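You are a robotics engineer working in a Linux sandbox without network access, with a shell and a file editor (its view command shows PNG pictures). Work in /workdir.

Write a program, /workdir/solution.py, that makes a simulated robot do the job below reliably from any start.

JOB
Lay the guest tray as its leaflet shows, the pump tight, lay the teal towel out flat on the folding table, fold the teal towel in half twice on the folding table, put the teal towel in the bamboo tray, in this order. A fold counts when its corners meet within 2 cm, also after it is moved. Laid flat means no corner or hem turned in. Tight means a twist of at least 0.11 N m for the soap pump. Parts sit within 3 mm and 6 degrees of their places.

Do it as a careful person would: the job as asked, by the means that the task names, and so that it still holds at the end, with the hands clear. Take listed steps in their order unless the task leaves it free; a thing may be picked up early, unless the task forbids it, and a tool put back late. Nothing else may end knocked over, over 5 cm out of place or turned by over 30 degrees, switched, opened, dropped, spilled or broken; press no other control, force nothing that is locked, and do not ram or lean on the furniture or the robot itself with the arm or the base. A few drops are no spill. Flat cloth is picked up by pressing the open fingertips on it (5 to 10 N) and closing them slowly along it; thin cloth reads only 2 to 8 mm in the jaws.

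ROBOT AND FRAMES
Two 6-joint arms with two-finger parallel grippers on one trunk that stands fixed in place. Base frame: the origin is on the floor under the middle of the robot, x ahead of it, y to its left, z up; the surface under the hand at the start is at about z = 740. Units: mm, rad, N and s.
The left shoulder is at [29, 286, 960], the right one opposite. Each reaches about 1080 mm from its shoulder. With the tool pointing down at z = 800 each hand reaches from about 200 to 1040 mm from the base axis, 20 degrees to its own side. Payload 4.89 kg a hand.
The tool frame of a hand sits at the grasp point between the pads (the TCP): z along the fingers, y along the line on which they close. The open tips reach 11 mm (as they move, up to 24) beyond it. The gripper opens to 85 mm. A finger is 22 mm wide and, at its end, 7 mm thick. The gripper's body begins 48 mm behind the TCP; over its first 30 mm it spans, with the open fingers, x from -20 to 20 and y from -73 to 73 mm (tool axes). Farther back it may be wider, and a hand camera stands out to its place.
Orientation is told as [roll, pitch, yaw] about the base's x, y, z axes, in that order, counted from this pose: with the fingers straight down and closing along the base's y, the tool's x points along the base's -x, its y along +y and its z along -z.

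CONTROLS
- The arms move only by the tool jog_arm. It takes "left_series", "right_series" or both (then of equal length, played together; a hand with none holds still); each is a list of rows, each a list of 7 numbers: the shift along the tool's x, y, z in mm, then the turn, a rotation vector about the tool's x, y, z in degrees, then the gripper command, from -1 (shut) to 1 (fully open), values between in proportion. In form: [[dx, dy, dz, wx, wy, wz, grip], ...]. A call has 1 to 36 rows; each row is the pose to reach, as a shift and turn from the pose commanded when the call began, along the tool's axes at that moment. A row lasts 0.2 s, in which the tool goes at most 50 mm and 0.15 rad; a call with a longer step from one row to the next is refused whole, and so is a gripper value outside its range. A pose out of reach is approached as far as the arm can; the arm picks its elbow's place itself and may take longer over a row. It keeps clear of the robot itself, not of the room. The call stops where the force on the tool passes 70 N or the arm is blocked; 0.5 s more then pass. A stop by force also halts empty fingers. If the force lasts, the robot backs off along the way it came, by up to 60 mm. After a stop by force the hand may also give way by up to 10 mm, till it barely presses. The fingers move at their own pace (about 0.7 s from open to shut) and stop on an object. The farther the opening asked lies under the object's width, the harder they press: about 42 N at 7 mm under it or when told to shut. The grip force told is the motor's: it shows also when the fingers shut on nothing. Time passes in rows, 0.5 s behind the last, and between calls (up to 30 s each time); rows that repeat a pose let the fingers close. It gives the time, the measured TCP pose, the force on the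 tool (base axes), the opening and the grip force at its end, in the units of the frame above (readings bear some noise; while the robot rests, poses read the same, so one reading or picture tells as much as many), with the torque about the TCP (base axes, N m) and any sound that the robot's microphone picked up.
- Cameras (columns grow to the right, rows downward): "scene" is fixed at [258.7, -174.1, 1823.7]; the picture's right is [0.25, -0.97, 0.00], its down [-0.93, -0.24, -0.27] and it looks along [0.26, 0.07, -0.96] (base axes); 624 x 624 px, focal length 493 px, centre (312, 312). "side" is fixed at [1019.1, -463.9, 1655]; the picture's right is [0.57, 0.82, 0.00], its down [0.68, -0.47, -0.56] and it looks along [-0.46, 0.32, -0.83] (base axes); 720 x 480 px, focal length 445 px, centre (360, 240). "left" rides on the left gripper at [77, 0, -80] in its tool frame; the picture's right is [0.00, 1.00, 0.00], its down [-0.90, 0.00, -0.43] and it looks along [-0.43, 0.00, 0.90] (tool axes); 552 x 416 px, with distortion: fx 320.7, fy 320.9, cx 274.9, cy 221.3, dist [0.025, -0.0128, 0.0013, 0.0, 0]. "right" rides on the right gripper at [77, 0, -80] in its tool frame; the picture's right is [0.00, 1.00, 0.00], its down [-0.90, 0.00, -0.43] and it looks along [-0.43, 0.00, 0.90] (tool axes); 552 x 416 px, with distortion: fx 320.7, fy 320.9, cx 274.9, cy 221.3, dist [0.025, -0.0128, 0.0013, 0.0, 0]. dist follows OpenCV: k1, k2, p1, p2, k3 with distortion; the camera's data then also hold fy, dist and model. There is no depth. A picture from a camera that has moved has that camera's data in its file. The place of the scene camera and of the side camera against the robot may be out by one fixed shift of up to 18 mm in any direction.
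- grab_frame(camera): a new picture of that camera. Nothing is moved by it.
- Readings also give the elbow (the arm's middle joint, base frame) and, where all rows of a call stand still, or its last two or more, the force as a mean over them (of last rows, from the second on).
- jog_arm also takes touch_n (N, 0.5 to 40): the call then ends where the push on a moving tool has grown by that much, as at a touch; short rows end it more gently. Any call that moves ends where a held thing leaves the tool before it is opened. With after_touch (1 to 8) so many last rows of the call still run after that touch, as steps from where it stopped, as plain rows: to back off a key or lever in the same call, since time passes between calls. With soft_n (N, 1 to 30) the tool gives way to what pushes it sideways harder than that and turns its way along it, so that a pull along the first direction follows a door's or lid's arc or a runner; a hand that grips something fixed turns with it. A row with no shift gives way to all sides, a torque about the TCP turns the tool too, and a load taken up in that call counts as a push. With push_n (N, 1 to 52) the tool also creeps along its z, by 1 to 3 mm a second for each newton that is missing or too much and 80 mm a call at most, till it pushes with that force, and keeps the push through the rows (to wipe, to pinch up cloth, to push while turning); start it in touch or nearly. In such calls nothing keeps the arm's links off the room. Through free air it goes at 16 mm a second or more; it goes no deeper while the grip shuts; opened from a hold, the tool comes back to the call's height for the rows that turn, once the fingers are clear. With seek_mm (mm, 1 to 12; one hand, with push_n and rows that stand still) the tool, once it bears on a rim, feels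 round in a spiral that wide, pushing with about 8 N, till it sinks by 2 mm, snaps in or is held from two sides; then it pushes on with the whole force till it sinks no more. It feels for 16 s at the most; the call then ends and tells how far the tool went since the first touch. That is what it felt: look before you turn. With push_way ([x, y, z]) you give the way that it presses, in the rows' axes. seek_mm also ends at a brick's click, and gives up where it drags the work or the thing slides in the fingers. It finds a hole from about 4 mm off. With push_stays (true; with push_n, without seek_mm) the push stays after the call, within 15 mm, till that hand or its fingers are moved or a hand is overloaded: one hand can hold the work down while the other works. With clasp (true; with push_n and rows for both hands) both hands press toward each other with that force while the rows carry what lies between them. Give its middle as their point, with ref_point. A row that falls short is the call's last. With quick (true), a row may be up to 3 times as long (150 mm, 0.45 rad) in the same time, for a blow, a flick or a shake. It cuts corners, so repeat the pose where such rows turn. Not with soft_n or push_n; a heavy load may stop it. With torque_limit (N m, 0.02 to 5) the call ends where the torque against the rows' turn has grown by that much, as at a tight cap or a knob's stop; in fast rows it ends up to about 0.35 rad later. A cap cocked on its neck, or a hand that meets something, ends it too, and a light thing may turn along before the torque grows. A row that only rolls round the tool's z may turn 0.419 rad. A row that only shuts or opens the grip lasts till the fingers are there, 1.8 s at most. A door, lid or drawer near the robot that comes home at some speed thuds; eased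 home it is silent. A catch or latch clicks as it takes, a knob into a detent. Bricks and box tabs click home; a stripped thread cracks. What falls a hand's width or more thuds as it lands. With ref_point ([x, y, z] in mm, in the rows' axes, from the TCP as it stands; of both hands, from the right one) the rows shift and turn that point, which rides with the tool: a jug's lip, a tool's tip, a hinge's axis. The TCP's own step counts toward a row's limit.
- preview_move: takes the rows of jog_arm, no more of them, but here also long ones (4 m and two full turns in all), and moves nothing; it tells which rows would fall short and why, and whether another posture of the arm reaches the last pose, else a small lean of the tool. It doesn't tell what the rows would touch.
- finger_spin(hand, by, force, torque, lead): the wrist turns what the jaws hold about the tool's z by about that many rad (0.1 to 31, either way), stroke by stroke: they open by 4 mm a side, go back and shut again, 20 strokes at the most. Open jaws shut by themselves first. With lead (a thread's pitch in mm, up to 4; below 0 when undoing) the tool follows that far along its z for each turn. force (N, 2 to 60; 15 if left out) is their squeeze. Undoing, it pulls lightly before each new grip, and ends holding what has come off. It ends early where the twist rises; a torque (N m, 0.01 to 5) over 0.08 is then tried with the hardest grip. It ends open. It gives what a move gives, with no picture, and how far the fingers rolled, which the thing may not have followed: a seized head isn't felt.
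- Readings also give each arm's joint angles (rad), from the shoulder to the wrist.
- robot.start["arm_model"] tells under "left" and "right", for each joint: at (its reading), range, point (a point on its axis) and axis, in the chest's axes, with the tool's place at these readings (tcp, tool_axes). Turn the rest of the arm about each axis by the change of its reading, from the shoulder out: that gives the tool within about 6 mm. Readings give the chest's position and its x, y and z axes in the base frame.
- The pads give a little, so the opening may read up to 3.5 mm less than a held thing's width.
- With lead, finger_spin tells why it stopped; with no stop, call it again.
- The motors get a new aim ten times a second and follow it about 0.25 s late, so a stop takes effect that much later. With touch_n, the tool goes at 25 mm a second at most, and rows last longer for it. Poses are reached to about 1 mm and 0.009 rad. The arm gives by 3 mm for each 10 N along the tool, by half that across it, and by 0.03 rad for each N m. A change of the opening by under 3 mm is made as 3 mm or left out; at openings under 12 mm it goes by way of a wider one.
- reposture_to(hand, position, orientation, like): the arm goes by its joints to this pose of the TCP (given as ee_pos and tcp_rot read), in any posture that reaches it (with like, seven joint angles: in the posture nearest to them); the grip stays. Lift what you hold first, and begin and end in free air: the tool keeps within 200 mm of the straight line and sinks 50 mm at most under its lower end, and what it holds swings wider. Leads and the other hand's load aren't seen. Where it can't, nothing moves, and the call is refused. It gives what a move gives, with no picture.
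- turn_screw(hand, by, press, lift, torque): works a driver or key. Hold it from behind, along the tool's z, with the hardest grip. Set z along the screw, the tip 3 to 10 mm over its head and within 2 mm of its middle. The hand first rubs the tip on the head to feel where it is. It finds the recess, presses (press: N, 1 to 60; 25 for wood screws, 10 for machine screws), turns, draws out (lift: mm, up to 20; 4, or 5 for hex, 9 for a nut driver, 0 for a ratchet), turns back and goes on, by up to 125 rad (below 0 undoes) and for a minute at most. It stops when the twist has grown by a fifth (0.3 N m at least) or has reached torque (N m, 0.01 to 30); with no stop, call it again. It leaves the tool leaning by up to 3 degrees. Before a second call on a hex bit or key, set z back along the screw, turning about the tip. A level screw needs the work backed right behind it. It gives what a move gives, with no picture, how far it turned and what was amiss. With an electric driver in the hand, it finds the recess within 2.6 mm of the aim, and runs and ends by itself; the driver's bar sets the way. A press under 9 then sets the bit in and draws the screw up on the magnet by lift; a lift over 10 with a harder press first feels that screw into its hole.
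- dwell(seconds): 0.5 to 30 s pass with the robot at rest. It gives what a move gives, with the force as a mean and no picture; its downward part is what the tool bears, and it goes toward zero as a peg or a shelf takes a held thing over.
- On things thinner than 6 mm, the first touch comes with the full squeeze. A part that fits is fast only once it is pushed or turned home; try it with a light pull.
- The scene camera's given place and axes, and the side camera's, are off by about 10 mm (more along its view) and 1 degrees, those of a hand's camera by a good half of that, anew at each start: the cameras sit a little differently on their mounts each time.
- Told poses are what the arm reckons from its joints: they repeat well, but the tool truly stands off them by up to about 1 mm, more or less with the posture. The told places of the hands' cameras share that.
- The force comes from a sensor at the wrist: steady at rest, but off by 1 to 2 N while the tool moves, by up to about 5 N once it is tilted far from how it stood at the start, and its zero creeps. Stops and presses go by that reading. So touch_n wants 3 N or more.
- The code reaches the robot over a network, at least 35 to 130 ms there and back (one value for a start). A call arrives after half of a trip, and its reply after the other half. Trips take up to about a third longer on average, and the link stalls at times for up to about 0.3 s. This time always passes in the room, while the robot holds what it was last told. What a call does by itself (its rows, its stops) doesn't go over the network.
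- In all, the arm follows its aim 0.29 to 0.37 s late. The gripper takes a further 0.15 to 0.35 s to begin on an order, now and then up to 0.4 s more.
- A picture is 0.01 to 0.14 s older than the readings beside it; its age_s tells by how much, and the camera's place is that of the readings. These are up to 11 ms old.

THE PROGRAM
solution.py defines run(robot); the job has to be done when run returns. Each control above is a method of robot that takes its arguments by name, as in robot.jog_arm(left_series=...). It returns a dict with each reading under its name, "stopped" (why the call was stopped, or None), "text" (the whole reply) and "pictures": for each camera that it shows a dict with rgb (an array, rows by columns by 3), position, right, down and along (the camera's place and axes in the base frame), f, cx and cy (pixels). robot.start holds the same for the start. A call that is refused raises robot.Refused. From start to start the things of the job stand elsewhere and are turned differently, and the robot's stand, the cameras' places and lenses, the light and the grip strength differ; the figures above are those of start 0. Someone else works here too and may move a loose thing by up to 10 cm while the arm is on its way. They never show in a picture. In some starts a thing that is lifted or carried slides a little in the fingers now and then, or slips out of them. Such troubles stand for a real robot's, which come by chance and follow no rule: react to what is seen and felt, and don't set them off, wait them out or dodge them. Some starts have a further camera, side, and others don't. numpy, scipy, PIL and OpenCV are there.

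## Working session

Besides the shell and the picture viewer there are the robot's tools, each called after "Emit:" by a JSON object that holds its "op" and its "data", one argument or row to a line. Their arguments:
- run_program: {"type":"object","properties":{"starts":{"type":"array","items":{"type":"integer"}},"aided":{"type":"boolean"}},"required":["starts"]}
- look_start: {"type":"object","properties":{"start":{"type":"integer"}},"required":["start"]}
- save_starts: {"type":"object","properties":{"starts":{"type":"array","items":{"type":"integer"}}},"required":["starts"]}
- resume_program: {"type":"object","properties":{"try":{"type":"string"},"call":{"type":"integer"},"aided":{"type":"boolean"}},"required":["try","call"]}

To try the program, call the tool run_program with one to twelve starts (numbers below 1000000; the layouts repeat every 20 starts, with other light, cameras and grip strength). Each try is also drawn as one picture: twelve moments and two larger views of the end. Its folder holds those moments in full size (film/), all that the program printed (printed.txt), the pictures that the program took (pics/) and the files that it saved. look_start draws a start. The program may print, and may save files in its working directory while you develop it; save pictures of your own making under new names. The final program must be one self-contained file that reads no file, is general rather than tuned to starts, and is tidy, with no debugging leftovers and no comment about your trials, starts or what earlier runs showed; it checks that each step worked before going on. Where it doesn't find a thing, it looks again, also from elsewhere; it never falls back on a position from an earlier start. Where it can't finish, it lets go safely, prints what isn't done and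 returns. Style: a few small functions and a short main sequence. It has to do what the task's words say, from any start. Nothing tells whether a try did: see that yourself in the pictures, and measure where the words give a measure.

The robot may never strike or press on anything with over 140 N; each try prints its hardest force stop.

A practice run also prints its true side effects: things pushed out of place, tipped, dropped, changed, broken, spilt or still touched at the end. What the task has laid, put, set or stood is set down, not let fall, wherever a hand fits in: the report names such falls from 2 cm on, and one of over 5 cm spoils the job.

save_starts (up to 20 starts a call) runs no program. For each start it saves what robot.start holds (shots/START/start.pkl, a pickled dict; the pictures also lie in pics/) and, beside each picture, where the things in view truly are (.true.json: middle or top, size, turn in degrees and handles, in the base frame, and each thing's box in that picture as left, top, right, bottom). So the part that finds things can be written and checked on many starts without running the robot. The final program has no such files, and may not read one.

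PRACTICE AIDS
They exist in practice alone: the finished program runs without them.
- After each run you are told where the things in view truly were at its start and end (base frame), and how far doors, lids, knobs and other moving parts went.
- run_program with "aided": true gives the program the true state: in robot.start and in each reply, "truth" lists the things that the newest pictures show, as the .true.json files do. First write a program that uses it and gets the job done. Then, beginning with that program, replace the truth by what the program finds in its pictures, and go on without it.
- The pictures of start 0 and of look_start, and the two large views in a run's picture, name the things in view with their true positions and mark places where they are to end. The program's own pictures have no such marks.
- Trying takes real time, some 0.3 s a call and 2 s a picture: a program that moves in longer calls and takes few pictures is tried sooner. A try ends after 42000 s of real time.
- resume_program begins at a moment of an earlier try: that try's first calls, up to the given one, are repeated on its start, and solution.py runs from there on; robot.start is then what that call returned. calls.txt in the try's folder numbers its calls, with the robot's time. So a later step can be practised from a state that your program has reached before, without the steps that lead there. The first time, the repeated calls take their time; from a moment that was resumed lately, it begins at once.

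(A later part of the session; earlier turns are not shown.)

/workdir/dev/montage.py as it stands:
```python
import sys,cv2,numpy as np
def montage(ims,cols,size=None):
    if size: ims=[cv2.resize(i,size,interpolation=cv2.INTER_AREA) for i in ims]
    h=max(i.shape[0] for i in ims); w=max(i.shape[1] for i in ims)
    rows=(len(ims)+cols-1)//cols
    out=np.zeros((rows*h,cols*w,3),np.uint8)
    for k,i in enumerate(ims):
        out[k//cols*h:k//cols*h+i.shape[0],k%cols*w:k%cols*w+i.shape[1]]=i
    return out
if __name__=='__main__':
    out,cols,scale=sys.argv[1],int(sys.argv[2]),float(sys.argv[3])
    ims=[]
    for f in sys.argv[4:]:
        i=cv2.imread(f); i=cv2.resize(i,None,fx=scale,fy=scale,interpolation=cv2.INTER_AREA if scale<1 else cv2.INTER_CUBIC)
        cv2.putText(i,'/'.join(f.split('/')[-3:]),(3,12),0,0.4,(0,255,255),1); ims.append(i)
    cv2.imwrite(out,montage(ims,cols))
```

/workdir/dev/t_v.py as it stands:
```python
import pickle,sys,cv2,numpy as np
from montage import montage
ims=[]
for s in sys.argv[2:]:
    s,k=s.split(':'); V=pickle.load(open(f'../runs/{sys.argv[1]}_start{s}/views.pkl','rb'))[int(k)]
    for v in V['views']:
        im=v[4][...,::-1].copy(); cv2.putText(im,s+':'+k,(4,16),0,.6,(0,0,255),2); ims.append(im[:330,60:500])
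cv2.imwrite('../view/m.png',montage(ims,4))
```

Emit:
{"op": "run_program", "data": {
  "starts": [146,122,138,132,129,140,141,144,147,151,155,157],
  "aided": true
}}

```text
start 146: the program ran to its end; ended at 889 s after 510 calls; force stops 0; side effects: none; picture: runs/038_start146/film.png
truly, at the start (base frame, mm): bamboo tray middle [458.0, -281.0, 750.0], turned -67.0 degrees; square soap bottle middle [471.0, 373.0, 788.0], turned -90.0 degrees; soap dish middle [386.0, 338.0, 757.0], turned -90.0 degrees; guest soap middle [309.0, 337.0, 755.0], turned -90.0 degrees; soap pump middle [463.0, 303.0, 801.0], turned -90.0 degrees; teal towel middle [455.0, 84.0, 761.0], its own corners [[472.0, 89.0, 743.0], [575.0, 89.0, 754.0], [423.0, 119.0, 780.0], [326.0, 177.0, 743.0]], 24% lying open; folding table top [640.0, -230.0, 740.0], turned -90.0 degrees; bamboo tray top [416.0, -299.0, 745.0], turned -67.0 degrees; guest tray leaflet middle [772.0, -28.0, 873.0], turned -91.0 degrees; soap things tray middle [391.0, 338.0, 773.0], turned -90.0 degrees
truly, at the end (base frame, mm): bamboo tray middle [458.0, -281.0, 750.0], turned -67.0 degrees; square soap bottle middle [537.0, -182.0, 789.0], turned 21.0 degrees; soap dish middle [577.0, -276.0, 758.0], turned -67.0 degrees; guest soap middle [577.0, -276.0, 783.0], turned -66.0 degrees; soap pump middle [529.0, -185.0, 818.0], turned -68.0 degrees; teal towel middle [455.0, 84.0, 761.0], its own corners [[472.0, 89.0, 743.0], [575.0, 89.0, 754.0], [423.0, 119.0, 780.0], [326.0, 177.0, 743.0]], 24% lying open; folding table top [640.0, -230.0, 740.0], turned -90.0 degrees; bamboo tray top [416.0, -299.0, 745.0], turned -67.0 degrees

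start 122: the program ran to its end; ended at 1115 s after 555 calls; force stops 0; side effects: guest soap was dropped, not set down; guest bottle was dropped, not set down; guest dish was dropped, not set down; picture: runs/038_start122/film.png
truly, at the start (base frame, mm): bamboo tray middle [547.0, -249.0, 750.0], turned -95.0 degrees; square soap bottle middle [566.0, 396.0, 788.0], turned -83.0 degrees; soap dish middle [485.0, 351.0, 757.0], turned -83.0 degrees; guest soap middle [409.0, 342.0, 755.0], turned -83.0 degrees; soap pump middle [566.0, 325.0, 801.0], turned -83.0 degrees; teal towel middle [536.0, 60.0, 761.0], its own corners [[554.0, 64.0, 743.0], [656.0, 66.0, 754.0], [503.0, 94.0, 779.0], [408.0, 151.0, 743.0]], 24% lying open; folding table top [740.0, -230.0, 740.0], turned -90.0 degrees; bamboo tray top [501.0, -245.0, 745.0], turned -95.0 degrees; soap things tray middle [490.0, 351.0, 773.0], turned -83.0 degrees; guest tray leaflet middle [906.0, -19.0, 873.0], turned -87.0 degrees
truly, at the end (base frame, mm): bamboo tray middle [546.0, -250.0, 750.0], turned -96.0 degrees; square soap bottle middle [662.0, -203.0, 789.0], turned -98.0 degrees; soap dish middle [651.0, -304.0, 758.0], turned -96.0 degrees; guest soap middle [652.0, -304.0, 778.0], turned -96.0 degrees; soap pump middle [660.0, -194.0, 818.0], turned -163.0 degrees; teal towel middle [536.0, 60.0, 761.0], its own corners [[554.0, 64.0, 743.0], [656.0, 66.0, 754.0], [503.0, 94.0, 779.0], [408.0, 151.0, 743.0]], 24% lying open; folding table top [740.0, -230.0, 740.0], turned -90.0 degrees; bamboo tray top [500.0, -246.0, 745.0], turned -96.0 degrees

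start 138: the program ran to its end; ended at 952 s after 509 calls; force stops 0; side effects: none; picture: runs/038_start138/film.png
truly, at the start (base frame, mm): bamboo tray middle [583.0, -227.0, 750.0], turned -83.0 degrees; square soap bottle middle [628.0, 398.0, 788.0], turned -88.0 degrees; soap dish middle [545.0, 360.0, 757.0], turned -88.0 degrees; guest soap middle [468.0, 356.0, 755.0], turned -88.0 degrees; soap pump middle [623.0, 328.0, 801.0], turned -88.0 degrees; teal towel middle [650.0, 4.0, 763.0], its own corners [[670.0, 19.0, 743.0], [761.0, 49.0, 753.0], [674.0, -70.0, 784.0], [513.0, 77.0, 743.0]], 23% lying open; folding table top [790.0, -230.0, 740.0], turned -90.0 degrees; bamboo tray top [537.0, -233.0, 745.0], turned -83.0 degrees; soap things tray middle [550.0, 360.0, 773.0], turned -88.0 degrees
truly, at the end (base frame, mm): bamboo tray middle [583.0, -227.0, 750.0], turned -83.0 degrees; square soap bottle middle [685.0, -153.0, 789.0], turned -175.0 degrees; soap dish middle [698.0, -255.0, 758.0], turned 97.0 degrees; guest soap middle [698.0, -255.0, 783.0], turned -83.0 degrees; soap pump middle [677.0, -154.0, 818.0], turned -85.0 degrees; teal towel middle [650.0, 5.0, 763.0], its own corners [[670.0, 19.0, 743.0], [761.0, 49.0, 753.0], [671.0, -70.0, 784.0], [513.0, 77.0, 743.0]], 23% lying open; folding table top [790.0, -230.0, 740.0], turned -90.0 degrees; bamboo tray top [537.0, -233.0, 745.0], turned -83.0 degrees

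start 132: the program ran to its end; ended at 768 s after 401 calls; force stops 0; side effects: guest bottle was dropped, not set down; guest dish was dropped, not set down; guest soap was dropped, not set down; picture: runs/038_start132/film.png
truly, at the start (base frame, mm): bamboo tray middle [610.0, -301.0, 750.0], turned -66.0 degrees; square soap bottle middle [617.0, 405.0, 788.0], turned -87.0 degrees; soap dish middle [534.0, 365.0, 757.0], turned -87.0 degrees; guest soap middle [457.0, 361.0, 755.0], turned -87.0 degrees; soap pump middle [612.0, 335.0, 801.0], turned -87.0 degrees; teal towel middle [653.0, 56.0, 761.0], its own corners [[669.0, 63.0, 743.0], [767.0, 71.0, 753.0], [628.0, 90.0, 776.0], [525.0, 145.0, 743.0]], 25% lying open; folding table top [790.0, -230.0, 740.0], turned -90.0 degrees; bamboo tray top [568.0, -320.0, 745.0], turned -66.0 degrees; soap things tray middle [539.0, 366.0, 773.0], turned -87.0 degrees
truly, at the end (base frame, mm): bamboo tray middle [609.0, -303.0, 750.0], turned -67.0 degrees; square soap bottle middle [688.0, -204.0, 789.0], turned -69.0 degrees; soap dish middle [728.0, -298.0, 758.0], turned -67.0 degrees; guest soap middle [727.0, -297.0, 783.0], turned -67.0 degrees; soap pump middle [680.0, -207.0, 818.0], turned -68.0 degrees; teal towel middle [653.0, 56.0, 761.0], its own corners [[669.0, 63.0, 743.0], [767.0, 71.0, 753.0], [628.0, 90.0, 776.0], [525.0, 145.0, 743.0]], 25% lying open; folding table top [790.0, -230.0, 740.0], turned -90.0 degrees; bamboo tray top [567.0, -321.0, 745.0], turned -67.0 degrees

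start 129: the program ran to its end; ended at 593 s after 343 calls; force stops 0; side effects: none; picture: runs/038_start129/film.png
truly, at the start (base frame, mm): bamboo tray middle [488.0, -331.0, 750.0], turned -79.0 degrees; square soap bottle middle [525.0, 402.0, 788.0], turned -93.0 degrees; soap dish middle [439.0, 372.0, 757.0], turned -93.0 degrees; guest soap middle [362.0, 375.0, 755.0], turned -93.0 degrees; soap pump middle [496.0, 294.0, 771.0], turned -126.0 degrees; teal towel middle [495.0, 67.0, 762.0], its own corners [[514.0, 72.0, 743.0], [614.0, 75.0, 754.0], [448.0, 101.0, 784.0], [375.0, 160.0, 743.0]], 23% lying open; folding table top [690.0, -230.0, 740.0], turned -90.0 degrees; bamboo tray top [443.0, -339.0, 745.0], turned -79.0 degrees; soap things tray middle [444.0, 371.0, 773.0], turned -93.0 degrees; guest tray leaflet middle [846.0, -35.0, 873.0], turned -86.0 degrees
truly, at the end (base frame, mm): bamboo tray middle [489.0, -331.0, 750.0], turned -80.0 degrees; square soap bottle middle [504.0, 374.0, 766.0], turned -94.0 degrees; soap dish middle [606.0, -352.0, 758.0], turned -80.0 degrees; guest soap middle [606.0, -352.0, 778.0], turned -80.0 degrees; soap pump middle [497.0, 293.0, 771.0], turned -129.0 degrees; teal towel middle [495.0, 67.0, 762.0], its own corners [[514.0, 72.0, 743.0], [614.0, 75.0, 754.0], [448.0, 101.0, 784.0], [375.0, 160.0, 743.0]], 23% lying open; folding table top [690.0, -230.0, 740.0], turned -90.0 degrees; bamboo tray top [444.0, -339.0, 745.0], turned -80.0 degrees

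start 140: the program ran to its end; ended at 842 s after 436 calls; force stops 0; side effects: none; picture: runs/038_start140/film.png
truly, at the start (base frame, mm): bamboo tray middle [556.0, -456.0, 750.0], turned -100.0 degrees; square soap bottle middle [571.0, 256.0, 788.0], turned -95.0 degrees; soap dish middle [483.0, 228.0, 757.0], turned -95.0 degrees; guest soap middle [406.0, 235.0, 755.0], turned -95.0 degrees; soap pump middle [556.0, 187.0, 801.0], turned -95.0 degrees; teal towel middle [594.0, -110.0, 764.0], its own corners [[611.0, -95.0, 743.0], [705.0, -64.0, 754.0], [593.0, -188.0, 782.0], [456.0, -43.0, 743.0]], 24% lying open; folding table top [740.0, -330.0, 740.0], turned -90.0 degrees; bamboo tray top [511.0, -448.0, 745.0], turned -100.0 degrees; soap things tray middle [488.0, 228.0, 773.0], turned -95.0 degrees
truly, at the end (base frame, mm): bamboo tray middle [557.0, -456.0, 750.0], turned -100.0 degrees; square soap bottle middle [676.0, -415.0, 789.0], turned -102.0 degrees; soap dish middle [660.0, -517.0, 758.0], turned -100.0 degrees; guest soap middle [660.0, -516.0, 778.0], turned 80.0 degrees; soap pump middle [668.0, -414.0, 818.0], turned -100.0 degrees; teal towel middle [590.0, -111.0, 761.0], its own corners [[611.0, -95.0, 743.0], [704.0, -64.0, 754.0], [519.0, -149.0, 750.0], [455.0, -42.0, 743.0]], 25% lying open; folding table top [740.0, -330.0, 740.0], turned -90.0 degrees; bamboo tray top [512.0, -448.0, 745.0], turned -100.0 degrees

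start 141: the program ran to its end; ended at 1311 s after 654 calls; force stops 0; side effects: guest soap was dropped, not set down; guest bottle was dropped, not set down; guest dish was dropped, not set down; picture: runs/038_start141/film.png
truly, at the start (base frame, mm): bamboo tray middle [641.0, -248.0, 750.0], turned -90.0 degrees; square soap bottle middle [674.0, 443.0, 788.0], turned -90.0 degrees; soap dish middle [589.0, 408.0, 757.0], turned -90.0 degrees; guest soap middle [512.0, 407.0, 755.0], turned -90.0 degrees; soap pump middle [465.0, 342.0, 769.0], turned 43.0 degrees; teal towel middle [681.0, 30.0, 764.0], its own corners [[700.0, 43.0, 743.0], [793.0, 69.0, 751.0], [671.0, -39.0, 763.0], [541.0, 83.0, 743.0]], 23% lying open; folding table top [840.0, -180.0, 740.0], turned -90.0 degrees; bamboo tray top [595.0, -248.0, 745.0], turned -90.0 degrees; soap things tray middle [594.0, 408.0, 773.0], turned -90.0 degrees
truly, at the end (base frame, mm): bamboo tray middle [643.0, -248.0, 750.0], turned -91.0 degrees; square soap bottle middle [755.0, -190.0, 789.0], turned -93.0 degrees; soap dish middle [754.0, -292.0, 758.0], turned -92.0 degrees; guest soap middle [754.0, -292.0, 778.0], turned -91.0 degrees; soap pump middle [747.0, -188.0, 818.0], turned -98.0 degrees; teal towel middle [681.0, 30.0, 764.0], its own corners [[700.0, 43.0, 743.0], [793.0, 69.0, 751.0], [671.0, -39.0, 763.0], [541.0, 83.0, 743.0]], 23% lying open; folding table top [840.0, -180.0, 740.0], turned -90.0 degrees; bamboo tray top [597.0, -247.0, 745.0], turned -91.0 degrees

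start 144: the program ran to its end; ended at 623 s after 324 calls; force stops 0; side effects: guest bottle was dropped, not set down; guest soap was dropped, not set down; guest dish was dropped, not set down; picture: runs/038_start144/film.png
truly, at the start (base frame, mm): bamboo tray middle [552.0, -265.0, 750.0], turned -95.0 degrees; square soap bottle middle [580.0, 321.0, 788.0], turned -94.0 degrees; soap dish middle [493.0, 292.0, 757.0], turned -94.0 degrees; guest soap middle [416.0, 297.0, 755.0], turned -94.0 degrees; soap pump middle [390.0, 370.0, 764.0], turned -37.0 degrees; teal towel middle [578.0, 13.0, 764.0], its own corners [[597.0, 23.0, 743.0], [695.0, 42.0, 754.0], [600.0, -65.0, 788.0], [443.0, 81.0, 743.0]], 23% lying open; folding table top [740.0, -280.0, 740.0], turned -90.0 degrees; bamboo tray top [506.0, -261.0, 745.0], turned -95.0 degrees; soap things tray middle [498.0, 292.0, 773.0], turned -94.0 degrees; guest tray leaflet middle [872.0, -69.0, 873.0], turned -84.0 degrees
truly, at the end (base frame, mm): bamboo tray middle [552.0, -267.0, 750.0], turned -95.0 degrees; square soap bottle middle [668.0, -216.0, 789.0], turned 174.0 degrees; soap dish middle [659.0, -318.0, 758.0], turned -94.0 degrees; guest soap middle [661.0, -317.0, 778.0], turned -94.0 degrees; soap pump middle [659.0, -215.0, 818.0], turned -94.0 degrees; teal towel middle [578.0, 13.0, 764.0], its own corners [[597.0, 23.0, 743.0], [695.0, 42.0, 754.0], [600.0, -65.0, 788.0], [443.0, 81.0, 743.0]], 23% lying open; folding table top [740.0, -280.0, 740.0], turned -90.0 degrees; bamboo tray top [506.0, -263.0, 745.0], turned -95.0 degrees

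start 147: the program ran to its end; ended at 1011 s after 501 calls; force stops 0; side effects: guest soap was dropped, not set down; guest dish was dropped, not set down; guest bottle was dropped, not set down; picture: runs/038_start147/film.png
truly, at the start (base frame, mm): bamboo tray middle [614.0, -280.0, 750.0], turned -68.0 degrees; square soap bottle middle [618.0, 335.0, 788.0], turned -89.0 degrees; soap dish middle [534.0, 298.0, 757.0], turned -89.0 degrees; guest soap middle [457.0, 296.0, 755.0], turned -89.0 degrees; soap pump middle [612.0, 265.0, 801.0], turned -89.0 degrees; teal towel middle [600.0, 35.0, 762.0], its own corners [[620.0, 43.0, 743.0], [718.0, 52.0, 752.0], [549.0, 69.0, 784.0], [472.0, 116.0, 743.0]], 23% lying open; folding table top [790.0, -280.0, 740.0], turned -90.0 degrees; bamboo tray top [572.0, -297.0, 745.0], turned -68.0 degrees; soap things tray middle [539.0, 298.0, 773.0], turned -89.0 degrees; guest tray leaflet middle [958.0, -87.0, 873.0], turned -84.0 degrees
truly, at the end (base frame, mm): bamboo tray middle [614.0, -280.0, 750.0], turned -68.0 degrees; square soap bottle middle [695.0, -183.0, 789.0], turned 110.0 degrees; soap dish middle [732.0, -279.0, 758.0], turned -68.0 degrees; guest soap middle [733.0, -278.0, 778.0], turned 112.0 degrees; soap pump middle [687.0, -185.0, 818.0], turned -74.0 degrees; teal towel middle [600.0, 35.0, 762.0], its own corners [[620.0, 43.0, 743.0], [718.0, 52.0, 752.0], [549.0, 69.0, 784.0], [472.0, 116.0, 743.0]], 23% lying open; folding table top [790.0, -280.0, 740.0], turned -90.0 degrees; bamboo tray top [571.0, -297.0, 745.0], turned -68.0 degrees

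start 151: the program ran to its end; ended at 774 s after 428 calls; force stops 0; side effects: guest soap was dropped, not set down; guest dish was dropped, not set down; guest bottle was dropped, not set down; picture: runs/038_start151/film.png
truly, at the start (base frame, mm): bamboo tray middle [501.0, -410.0, 750.0], turned -71.0 degrees; square soap bottle middle [535.0, 210.0, 788.0], turned -96.0 degrees; soap dish middle [447.0, 185.0, 757.0], turned -96.0 degrees; guest soap middle [370.0, 193.0, 755.0], turned -96.0 degrees; soap pump middle [519.0, 142.0, 801.0], turned -96.0 degrees; teal towel middle [495.0, -97.0, 761.0], its own corners [[513.0, -93.0, 743.0], [615.0, -90.0, 754.0], [463.0, -63.0, 778.0], [368.0, -5.0, 743.0]], 24% lying open; folding table top [690.0, -380.0, 740.0], turned -90.0 degrees; bamboo tray top [457.0, -425.0, 745.0], turned -71.0 degrees; soap things tray middle [452.0, 184.0, 773.0], turned -96.0 degrees; guest tray leaflet middle [847.0, -173.0, 873.0], turned -90.0 degrees
truly, at the end (base frame, mm): bamboo tray middle [501.0, -410.0, 750.0], turned -71.0 degrees; square soap bottle middle [586.0, -318.0, 789.0], turned -163.0 degrees; soap dish middle [620.0, -414.0, 758.0], turned -71.0 degrees; guest soap middle [619.0, -415.0, 783.0], turned -71.0 degrees; soap pump middle [578.0, -321.0, 818.0], turned -68.0 degrees; teal towel middle [495.0, -97.0, 761.0], its own corners [[513.0, -93.0, 743.0], [615.0, -90.0, 754.0], [463.0, -63.0, 778.0], [368.0, -5.0, 743.0]], 24% lying open; folding table top [690.0, -380.0, 740.0], turned -90.0 degrees; bamboo tray top [457.0, -425.0, 745.0], turned -71.0 degrees

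start 155: the program ran to its end; ended at 984 s after 495 calls; force stops 0; side effects: guest bottle was dropped, not set down; guest soap was dropped, not set down; guest dish was dropped, not set down; picture: runs/038_start155/film.png
truly, at the start (base frame, mm): bamboo tray middle [566.0, -337.0, 750.0], turned -76.0 degrees; square soap bottle middle [570.0, 450.0, 788.0], turned -90.0 degrees; soap dish middle [484.0, 416.0, 757.0], turned -90.0 degrees; guest soap middle [407.0, 416.0, 755.0], turned -90.0 degrees; soap pump middle [561.0, 380.0, 801.0], turned -90.0 degrees; teal towel middle [579.0, 85.0, 761.0], its own corners [[599.0, 90.0, 742.0], [697.0, 114.0, 755.0], [534.0, 109.0, 779.0], [437.0, 151.0, 743.0]], 24% lying open; folding table top [740.0, -180.0, 740.0], turned -90.0 degrees; bamboo tray top [521.0, -348.0, 745.0], turned -76.0 degrees; soap things tray middle [489.0, 416.0, 773.0], turned -90.0 degrees; guest tray leaflet middle [905.0, 4.0, 873.0], turned -82.0 degrees
truly, at the end (base frame, mm): bamboo tray middle [567.0, -336.0, 750.0], turned -76.0 degrees; square soap bottle middle [660.0, -250.0, 789.0], turned -77.0 degrees; soap dish middle [685.0, -349.0, 758.0], turned 104.0 degrees; guest soap middle [686.0, -349.0, 778.0], turned -75.0 degrees; soap pump middle [661.0, -240.0, 826.0], turned -169.0 degrees; teal towel middle [579.0, 85.0, 761.0], its own corners [[599.0, 90.0, 742.0], [697.0, 114.0, 755.0], [534.0, 109.0, 779.0], [437.0, 151.0, 743.0]], 24% lying open; folding table top [740.0, -180.0, 740.0], turned -90.0 degrees; bamboo tray top [522.0, -347.0, 745.0], turned -76.0 degrees

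start 157: the program ran to its end; ended at 765 s after 385 calls; force stops 0; side effects: guest dish was dropped, not set down; guest bottle was dropped, not set down; guest soap was dropped, not set down; picture: runs/038_start157/film.png
truly, at the start (base frame, mm): bamboo tray middle [515.0, -355.0, 750.0], turned -99.0 degrees; square soap bottle middle [528.0, 334.0, 788.0], turned -100.0 degrees; soap dish middle [438.0, 313.0, 757.0], turned -100.0 degrees; guest soap middle [362.0, 326.0, 755.0], turned -100.0 degrees; soap pump middle [381.0, 243.0, 768.0], turned 128.0 degrees; teal towel middle [506.0, -14.0, 765.0], its own corners [[528.0, -1.0, 743.0], [625.0, 20.0, 755.0], [526.0, -94.0, 785.0], [372.0, 50.0, 743.0]], 23% lying open; folding table top [690.0, -280.0, 740.0], turned -90.0 degrees; bamboo tray top [470.0, -348.0, 745.0], turned -99.0 degrees; soap things tray middle [443.0, 312.0, 773.0], turned -100.0 degrees; guest tray leaflet middle [876.0, -79.0, 873.0], turned -97.0 degrees
truly, at the end (base frame, mm): bamboo tray middle [515.0, -355.0, 750.0], turned -99.0 degrees; square soap bottle middle [634.0, -313.0, 789.0], turned -101.0 degrees; soap dish middle [619.0, -413.0, 758.0], turned -99.0 degrees; guest soap middle [618.0, -413.0, 778.0], turned -99.0 degrees; soap pump middle [626.0, -311.0, 818.0], turned -102.0 degrees; teal towel middle [506.0, -14.0, 765.0], its own corners [[528.0, -1.0, 743.0], [625.0, 20.0, 755.0], [526.0, -94.0, 785.0], [372.0, 50.0, 743.0]], 23% lying open; folding table top [690.0, -280.0, 740.0], turned -90.0 degrees; bamboo tray top [470.0, -348.0, 745.0], turned -99.0 degrees
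```

```bash
cd /workdir && for d in runs/038_start*; do echo == ${d##*_}; awk '/fumbled/{getline; match($0,/tilt [0-9]+/); printf "[%s %s] ", $4~/^\[/?$3:$4, substr($0,RSTART,RLENGTH); next} /trouble/{sub(/.*Trouble\(/,""); printf "!%s ", substr($0,2,34); next} /result/{printf "%s=%s\n", $3,$4; next} /on bottle/{printf "spout %s (%s) ", $7,$8; next} /dropped/{getline; printf "z%s ", $8}' $d/log.txt; done
```

```text
== start122
[bottle tilt 0] bottle=True
z[777.0, spout 4.92 (0.51) z[781.0, spout -27.05 (0.5) z[781.0, spout -61.03 (0.52) z[781.0, spout -72.91 (0.51) pump=True
[dish tilt 0] dish=True
[soap tilt 0] soap=True
== start129
[bottle tilt 90] !the fingers met something on their !the fingers met something on their !the fingers met something on their !the fingers met something on their !the fingers met something on their bottle=False
pump=False
!the fingers met something on their !the fingers met something on their dish=True
[soap tilt 0] soap=True
== start132
[bottle tilt 0] bottle=True
z[781.0, spout -114.69 (0.59) z[777.0, spout 2.39 (0.59) pump=True
[dish tilt 172] dish=True
[soap tilt 0] soap=True
== start138
[bottle tilt 94] !the fingers met something on their !the bottle does not sit in its pla bottle=True
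z[781.0, spout -85.73 (0.58) z[777.0, spout -1.67 (0.49) pump=True
[dish tilt 180] dish=True
[soap tilt 0] soap=True
== start140
[bottle tilt 105] bottle=True
z[781.0, spout -22.52 (0.56) z[777.0, spout 1.52 (0.54) pump=True
[dish tilt 0] dish=True
[soap tilt 90] soap=True
== start141
[bottle tilt 0] bottle=True
z[780.0, spout -29.59 (0.55) z[777.0, spout -7.53 (0.54) z[781.0, spout -6.52 (0.53) z[777.0, spout -4.25 (0.52) pump=True
[dish tilt 0] dish=True
[soap tilt 88] soap=True
== start144
[bottle tilt 90] bottle=True
z[777.0, spout 2.42 (0.53) pump=True
[dish tilt 0] dish=True
[soap tilt 0] soap=True
== start146
[bottle tilt 102] bottle=True
z[781.0, !the pump is not tight on the bottl spout -92.38 (0.57) z[777.0, spout 2.65 (0.5) pump=True
[dish tilt 172] dish=True
!the arm does not get there')  !the arm does not get there')  soap=True
== start147
[bottle tilt 102] bottle=True
z[777.0, spout 4.66 (0.61) z[781.0, spout -39.26 (0.57) z[777.0, spout -2.3 (0.57) pump=True
[dish tilt 0] dish=True
[soap tilt 0] soap=True
== start151
[bottle tilt 90] bottle=True
z[777.0, spout 2.91 (0.56) pump=True
[dish tilt 173] dish=True
[soap tilt 90] !stopped in row 4 (right hand): the !the fingers did not close on the t soap=True
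== start155
[bottle tilt 0] bottle=True
!the right hand met something at th z[780.0, !the pump is not tight on the bottl pump=False
[dish tilt 98] !the arm does not get there')  !the fingers met something on their dish=True
[soap tilt 0] soap=True
== start157
[bottle tilt 0] bottle=True
z[781.0, spout -23.42 (0.59) z[777.0, spout -3.43 (0.58) pump=True
[dish tilt 0] dish=True
[soap tilt 0] soap=True
```

```bash
cd /workdir && f() { sed -n "/$2/,/$3/p" runs/038_start$1/log.txt | grep -v -E "twist|truth|locate|tray|seated|inserted"| cut -c1-150 | awk '/stroke/{printf "stroke %s %s %s %s Tz %s ", $3,$4,$5,$6,$7; next} /  pump/{print $2,$3,"yaw",$5,"tilt",$7,"z",$8,"bottle",$11,$12,"hand",$14,$15; next} {print}'; }; echo == 146; f 146 "result bottle" "result pump" | head -32; echo == 155; f 155 "result bottle" "result pump"; echo == 146 soap; sed -n '/result dish/,$p' runs/038_start146/log.txt | grep -v truth | cut -c1-120
```

```text
== 146
 188.8 result bottle True
 203.3 standing [468.68, 297.75, 754.0] [-1.0, -0.02, 0.0] 0.53
 214.9 close [470.08, 297.9, 754.0] [-1.0, 0.07, 0.0] 0.51
 237.5 drop 0 0 False [-0.06, -0.99, 40.1]
 246.1 dropped [0.54, -0.29, 4.3] [0.3, -0.2, 0.7]
[3.0, 2.0] yaw -91.0 tilt 0 z [781.0, bottle [536.0, -183.0, hand [1.2, 0.5]
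stroke 109.09 [0.34, -0.09, 3.1] Tz -0.01 [1.0, 1.0] yaw 160.0 tilt 0 z [781.0, bottle [536.0, -182.0, hand [1.0, -0.3]
stroke 289.0 [0.94, -0.09, 0.8] Tz -0.02 [3.0, 1.0] yaw -16.0 tilt 3 z [780.0, bottle [535.0, -182.0, hand [2.6, -0.3]
stroke 469.14 [0.24, -0.99, 0.8] Tz 0.0 [2.0, -1.0] yaw 167.0 tilt 3 z [781.0, bottle [535.0, -181.0, hand [1.9, -2.2]
stroke 648.53 [-0.26, -0.39, -1.5] Tz 0.01 [0.0, 0.0] yaw -23.0 tilt 1 z [776.0, bottle [537.0, -181.0, hand [-0.6, -1.6]
stroke 829.13 [0.34, -0.49, -1.8] Tz 0.0 [0.0, -0.0] yaw 157.0 tilt 0 z [774.0, bottle [537.0, -182.0, hand [0.0, -0.7]
stroke 1009.04 [-0.06, -1.09, -1.2] Tz 0.01 [0.0, 0.0] yaw -23.0 tilt 0 z [773.0, bottle [537.0, -182.0, hand [-0.4, -1.3]
stroke 1164.14 [-0.16, -0.79, -1.0] Tz 0.05 [-0.0, 0.0] yaw -178.0 tilt 0 z [771.0, bottle [537.0, -181.0, hand [-0.5, -2.0]
 363.0 trouble mount_pump Trouble('the pump is not tight on the bottle') 
 396.8 on bottle [-0.1, 0.23, 27.0] -92.38 0.57
stroke -136.59 [-0.1, 0.38, -5.4] Tz -0.05 [0.0, 0.0] yaw -19.0 tilt 0 z [773.0, bottle [536.0, -182.0, hand [0.3, 0.6]
stroke -317.02 [0.2, 0.08, 1.9] Tz -0.06 [-0.0, 1.0] yaw 161.0 tilt 0 z [774.0, bottle [537.0, -182.0, hand [-0.4, 0.3]
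stroke -497.21 [0.0, -0.82, 1.3] Tz -0.04 [-1.0, 0.0] yaw -19.0 tilt 0 z [776.0, bottle [537.0, -182.0, hand [-0.6, -0.6]
stroke -677.01 [-0.5, 0.18, 2.2] Tz -0.03 [-0.0, 1.0] yaw 161.0 tilt 0 z [777.0, bottle [536.0, -182.0, hand [-0.1, 0.4]
stroke -806.44 [0.3, 0.08, -0.9] Tz -0.03 [-0.0, 0.0] yaw -69.0 tilt 0 z [777.0, bottle [537.0, -182.0, hand [-0.3, 0.3]
 509.9 dropped [0.2, -0.32, 0.2] [0.0, 0.2, 0.7]
[-0.0, 0.0] yaw -92.0 tilt 0 z [777.0, bottle [537.0, -182.0, hand [-0.4, -0.1]
stroke 109.26 [0.1, -0.42, -1.7] Tz 0.01 [-0.0, -0.0] yaw 160.0 tilt 0 z [776.0, bottle [537.0, -182.0, hand [-0.5, -0.2]
stroke 289.63 [0.1, 0.18, -1.9] Tz 0.02 [-1.0, 0.0] yaw -18.0 tilt 0 z [775.0, bottle [537.0, -182.0, hand [-0.5, 0.4]
stroke 469.2 [0.4, 0.08, -1.9] Tz 0.0 [-0.0, 1.0] yaw 162.0 tilt 0 z [773.0, bottle [537.0, -182.0, hand [-0.2, 0.3]
stroke 649.28 [0.5, -0.02, -1.5] Tz 0.02 [-1.0, 0.0] yaw -18.0 tilt 0 z [772.0, bottle [537.0, -182.0, hand [-0.1, 0.2]
 588.5 torque 116.54 -0.04 stopped in row 11 (right hand): the torque grew by the amount asked; the commanded pose is now the m
stroke 727.2 [0.2, -0.02, -1.1] Tz 0.17 [-0.0, 0.0] yaw -89.0 tilt 0 z [771.0, bottle [537.0, -182.0, hand [-0.4, 0.2]
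 616.6 on bottle [-0.9, -0.05, 27.0] 2.65 0.5
 616.6 result pump True
== 155
 167.4 result bottle True
 181.6 standing [569.62, 381.02, 754.0] [-1.0, 0.03, 0.0] 0.52
 193.4 close [569.58, 380.61, 754.0] [-1.0, 0.02, 0.0] 0.5
 231.8 standing [474.41, -61.19, 754.0] [0.29, -0.96, -0.0] 0.33
 231.8 lying [491.08, -115.68, 762.78] [-0.09, 0.92, 0.39] 0.93
 260.9 close [489.23, -116.03, 772.48] [0.03, 0.96, -0.27] 0.95
 273.2 lying grip 58 False 15.63
 296.0 met [-0.74, -0.54, -8.22] [1.16, 3.38, 0.18]
 297.4 trouble mount_pump Trouble('the right hand met something at the pump') 
 340.2 standing [479.17, -89.87, 754.0] [0.64, 0.77, 0.0] 0.27
 340.2 lying [541.58, -49.68, 771.81] [-0.77, -0.6, -0.22] 0.96
 367.4 close [543.34, -49.48, 772.69] [-0.77, -0.58, -0.25] 0.96
 386.9 lying grip 58 False 15.03
 408.2 handed [2.8, -1.5, 0.7] [-3.6, -0.2, -2.3]
 427.4 drop 0 0 False [0.02, 0.29, 39.6]
 431.9 dropped [0.22, -0.01, 3.0] [-1.0, 0.5, 0.1]
[-3.0, 2.0] yaw -9.0 tilt 3 z [780.0, bottle [659.0, -251.0, hand [0.2, -0.3]
stroke 37.82 [0.42, 0.69, 1.7] Tz 0.01 [0.0, 3.0] yaw -47.0 tilt 3 z [780.0, bottle [659.0, -251.0, hand [0.4, 0.4]
stroke 217.67 [0.12, 0.09, 0.2] Tz 0.02 [-0.0, -2.0] yaw 134.0 tilt 10 z [776.0, bottle [659.0, -251.0, hand [0.1, -0.2]
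stroke 398.26 [0.52, -0.11, 0.1] Tz 0.03 [0.0, 3.0] yaw -47.0 tilt 10 z [776.0, bottle [659.0, -251.0, hand [0.5, -0.4]
stroke 577.89 [0.52, -0.11, 0.2] Tz 0.02 [-0.0, -2.0] yaw 134.0 tilt 10 z [776.0, bottle [659.0, -251.0, hand [0.5, -0.4]
stroke 757.51 [0.42, 0.09, -0.7] Tz 0.03 [0.0, 3.0] yaw -45.0 tilt 10 z [776.0, bottle [659.0, -251.0, hand [0.4, -0.2]
stroke 937.59 [0.02, -0.21, -1.0] Tz -0.01 [-0.0, -2.0] yaw 135.0 tilt 11 z [776.0, bottle [659.0, -251.0, hand [0.0, -0.5]
stroke 1117.38 [0.12, -0.21, 0.2] Tz 0.0 [0.0, 2.0] yaw -45.0 tilt 10 z [776.0, bottle [659.0, -251.0, hand [0.1, -0.5]
stroke 1164.31 [0.82, -0.01, 0.0] Tz 0.02 [3.0, 3.0] yaw -92.0 tilt 11 z [776.0, bottle [659.0, -251.0, hand [0.8, -0.3]
 573.2 trouble mount_pump Trouble('the pump is not tight on the bottle') 
 584.7 result pump False
== 146 soap
 745.1 result dish True
 751.0 locate soap right (38, 64, 22) [309.69, 337.02, 744.76, -0.01] 1.0
 753.7 trouble fumble Trouble('the arm does not get there') 
 774.0 tray [458.54, -280.97, 740.0, 0.41] 0.96
 780.6 locate soap right (38, 64, 22) [309.58, 336.98, 744.98, -0.01] 1.0
 783.2 trouble lay_part Trouble('the arm does not get there') 
 805.8 tray [458.48, -280.94, 740.0, 0.41] 0.95
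 812.5 locate soap right (38, 64, 22) [309.38, 336.94, 745.23, -0.0] 1.0
 840.8 locate soap right (38, 64, 22) [365.36, -63.71, 741.41, 0.0] 1.0
 867.4 inserted soap [0.06, -0.56, 6.8]
 878.7 tray [458.2, -281.04, 740.0, 0.41] 0.96
 885.7 seated soap [0.27, 0.03, 5.69, 0.6] 0.84
 885.7 result soap True
```

```bash
cd /workdir/dev && grep -E "locate|trouble|detail" ../runs/038_start129/log.txt | cut -c1-130 | head -14; python3 t_v.py 038 129:1 138:1
```

```text
  47.8 locate bottle left (44, 44, 73) [526.01, 401.39, 743.92, 1.52] 0.83
  93.8 locate bottle left (73, 44, 44) [512.47, 370.38, 740.86, -0.06, -0.05, -0.05] 0.82
 101.0 detail 1 1.590000033378601
 108.2 detail -1 5.199999809265137
 112.7 trouble lay_part Trouble('the fingers met something on their way down') 
 140.4 locate bottle left (73, 44, 44) [516.68, 371.44, 740.31, -0.07, -0.12, -0.02] 0.81
 147.8 detail 1 1.440000057220459
 155.0 detail -1 3.630000114440918
 164.6 trouble lay_part Trouble('the fingers met something on their way down') 
 196.3 locate bottle left (73, 44, 44) [517.04, 375.38, 739.69, -0.08, -0.14, 0.08] 0.79
 203.7 detail 1 1.8799999952316284
 210.8 detail -1 4.059999942779541
 214.9 trouble lay_part Trouble('the fingers met something on their way down') 
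 242.7 locate bottle left (73, 44, 44) [515.22, 374.71, 740.81, -0.07, -0.09, 0.06] 0.81
```

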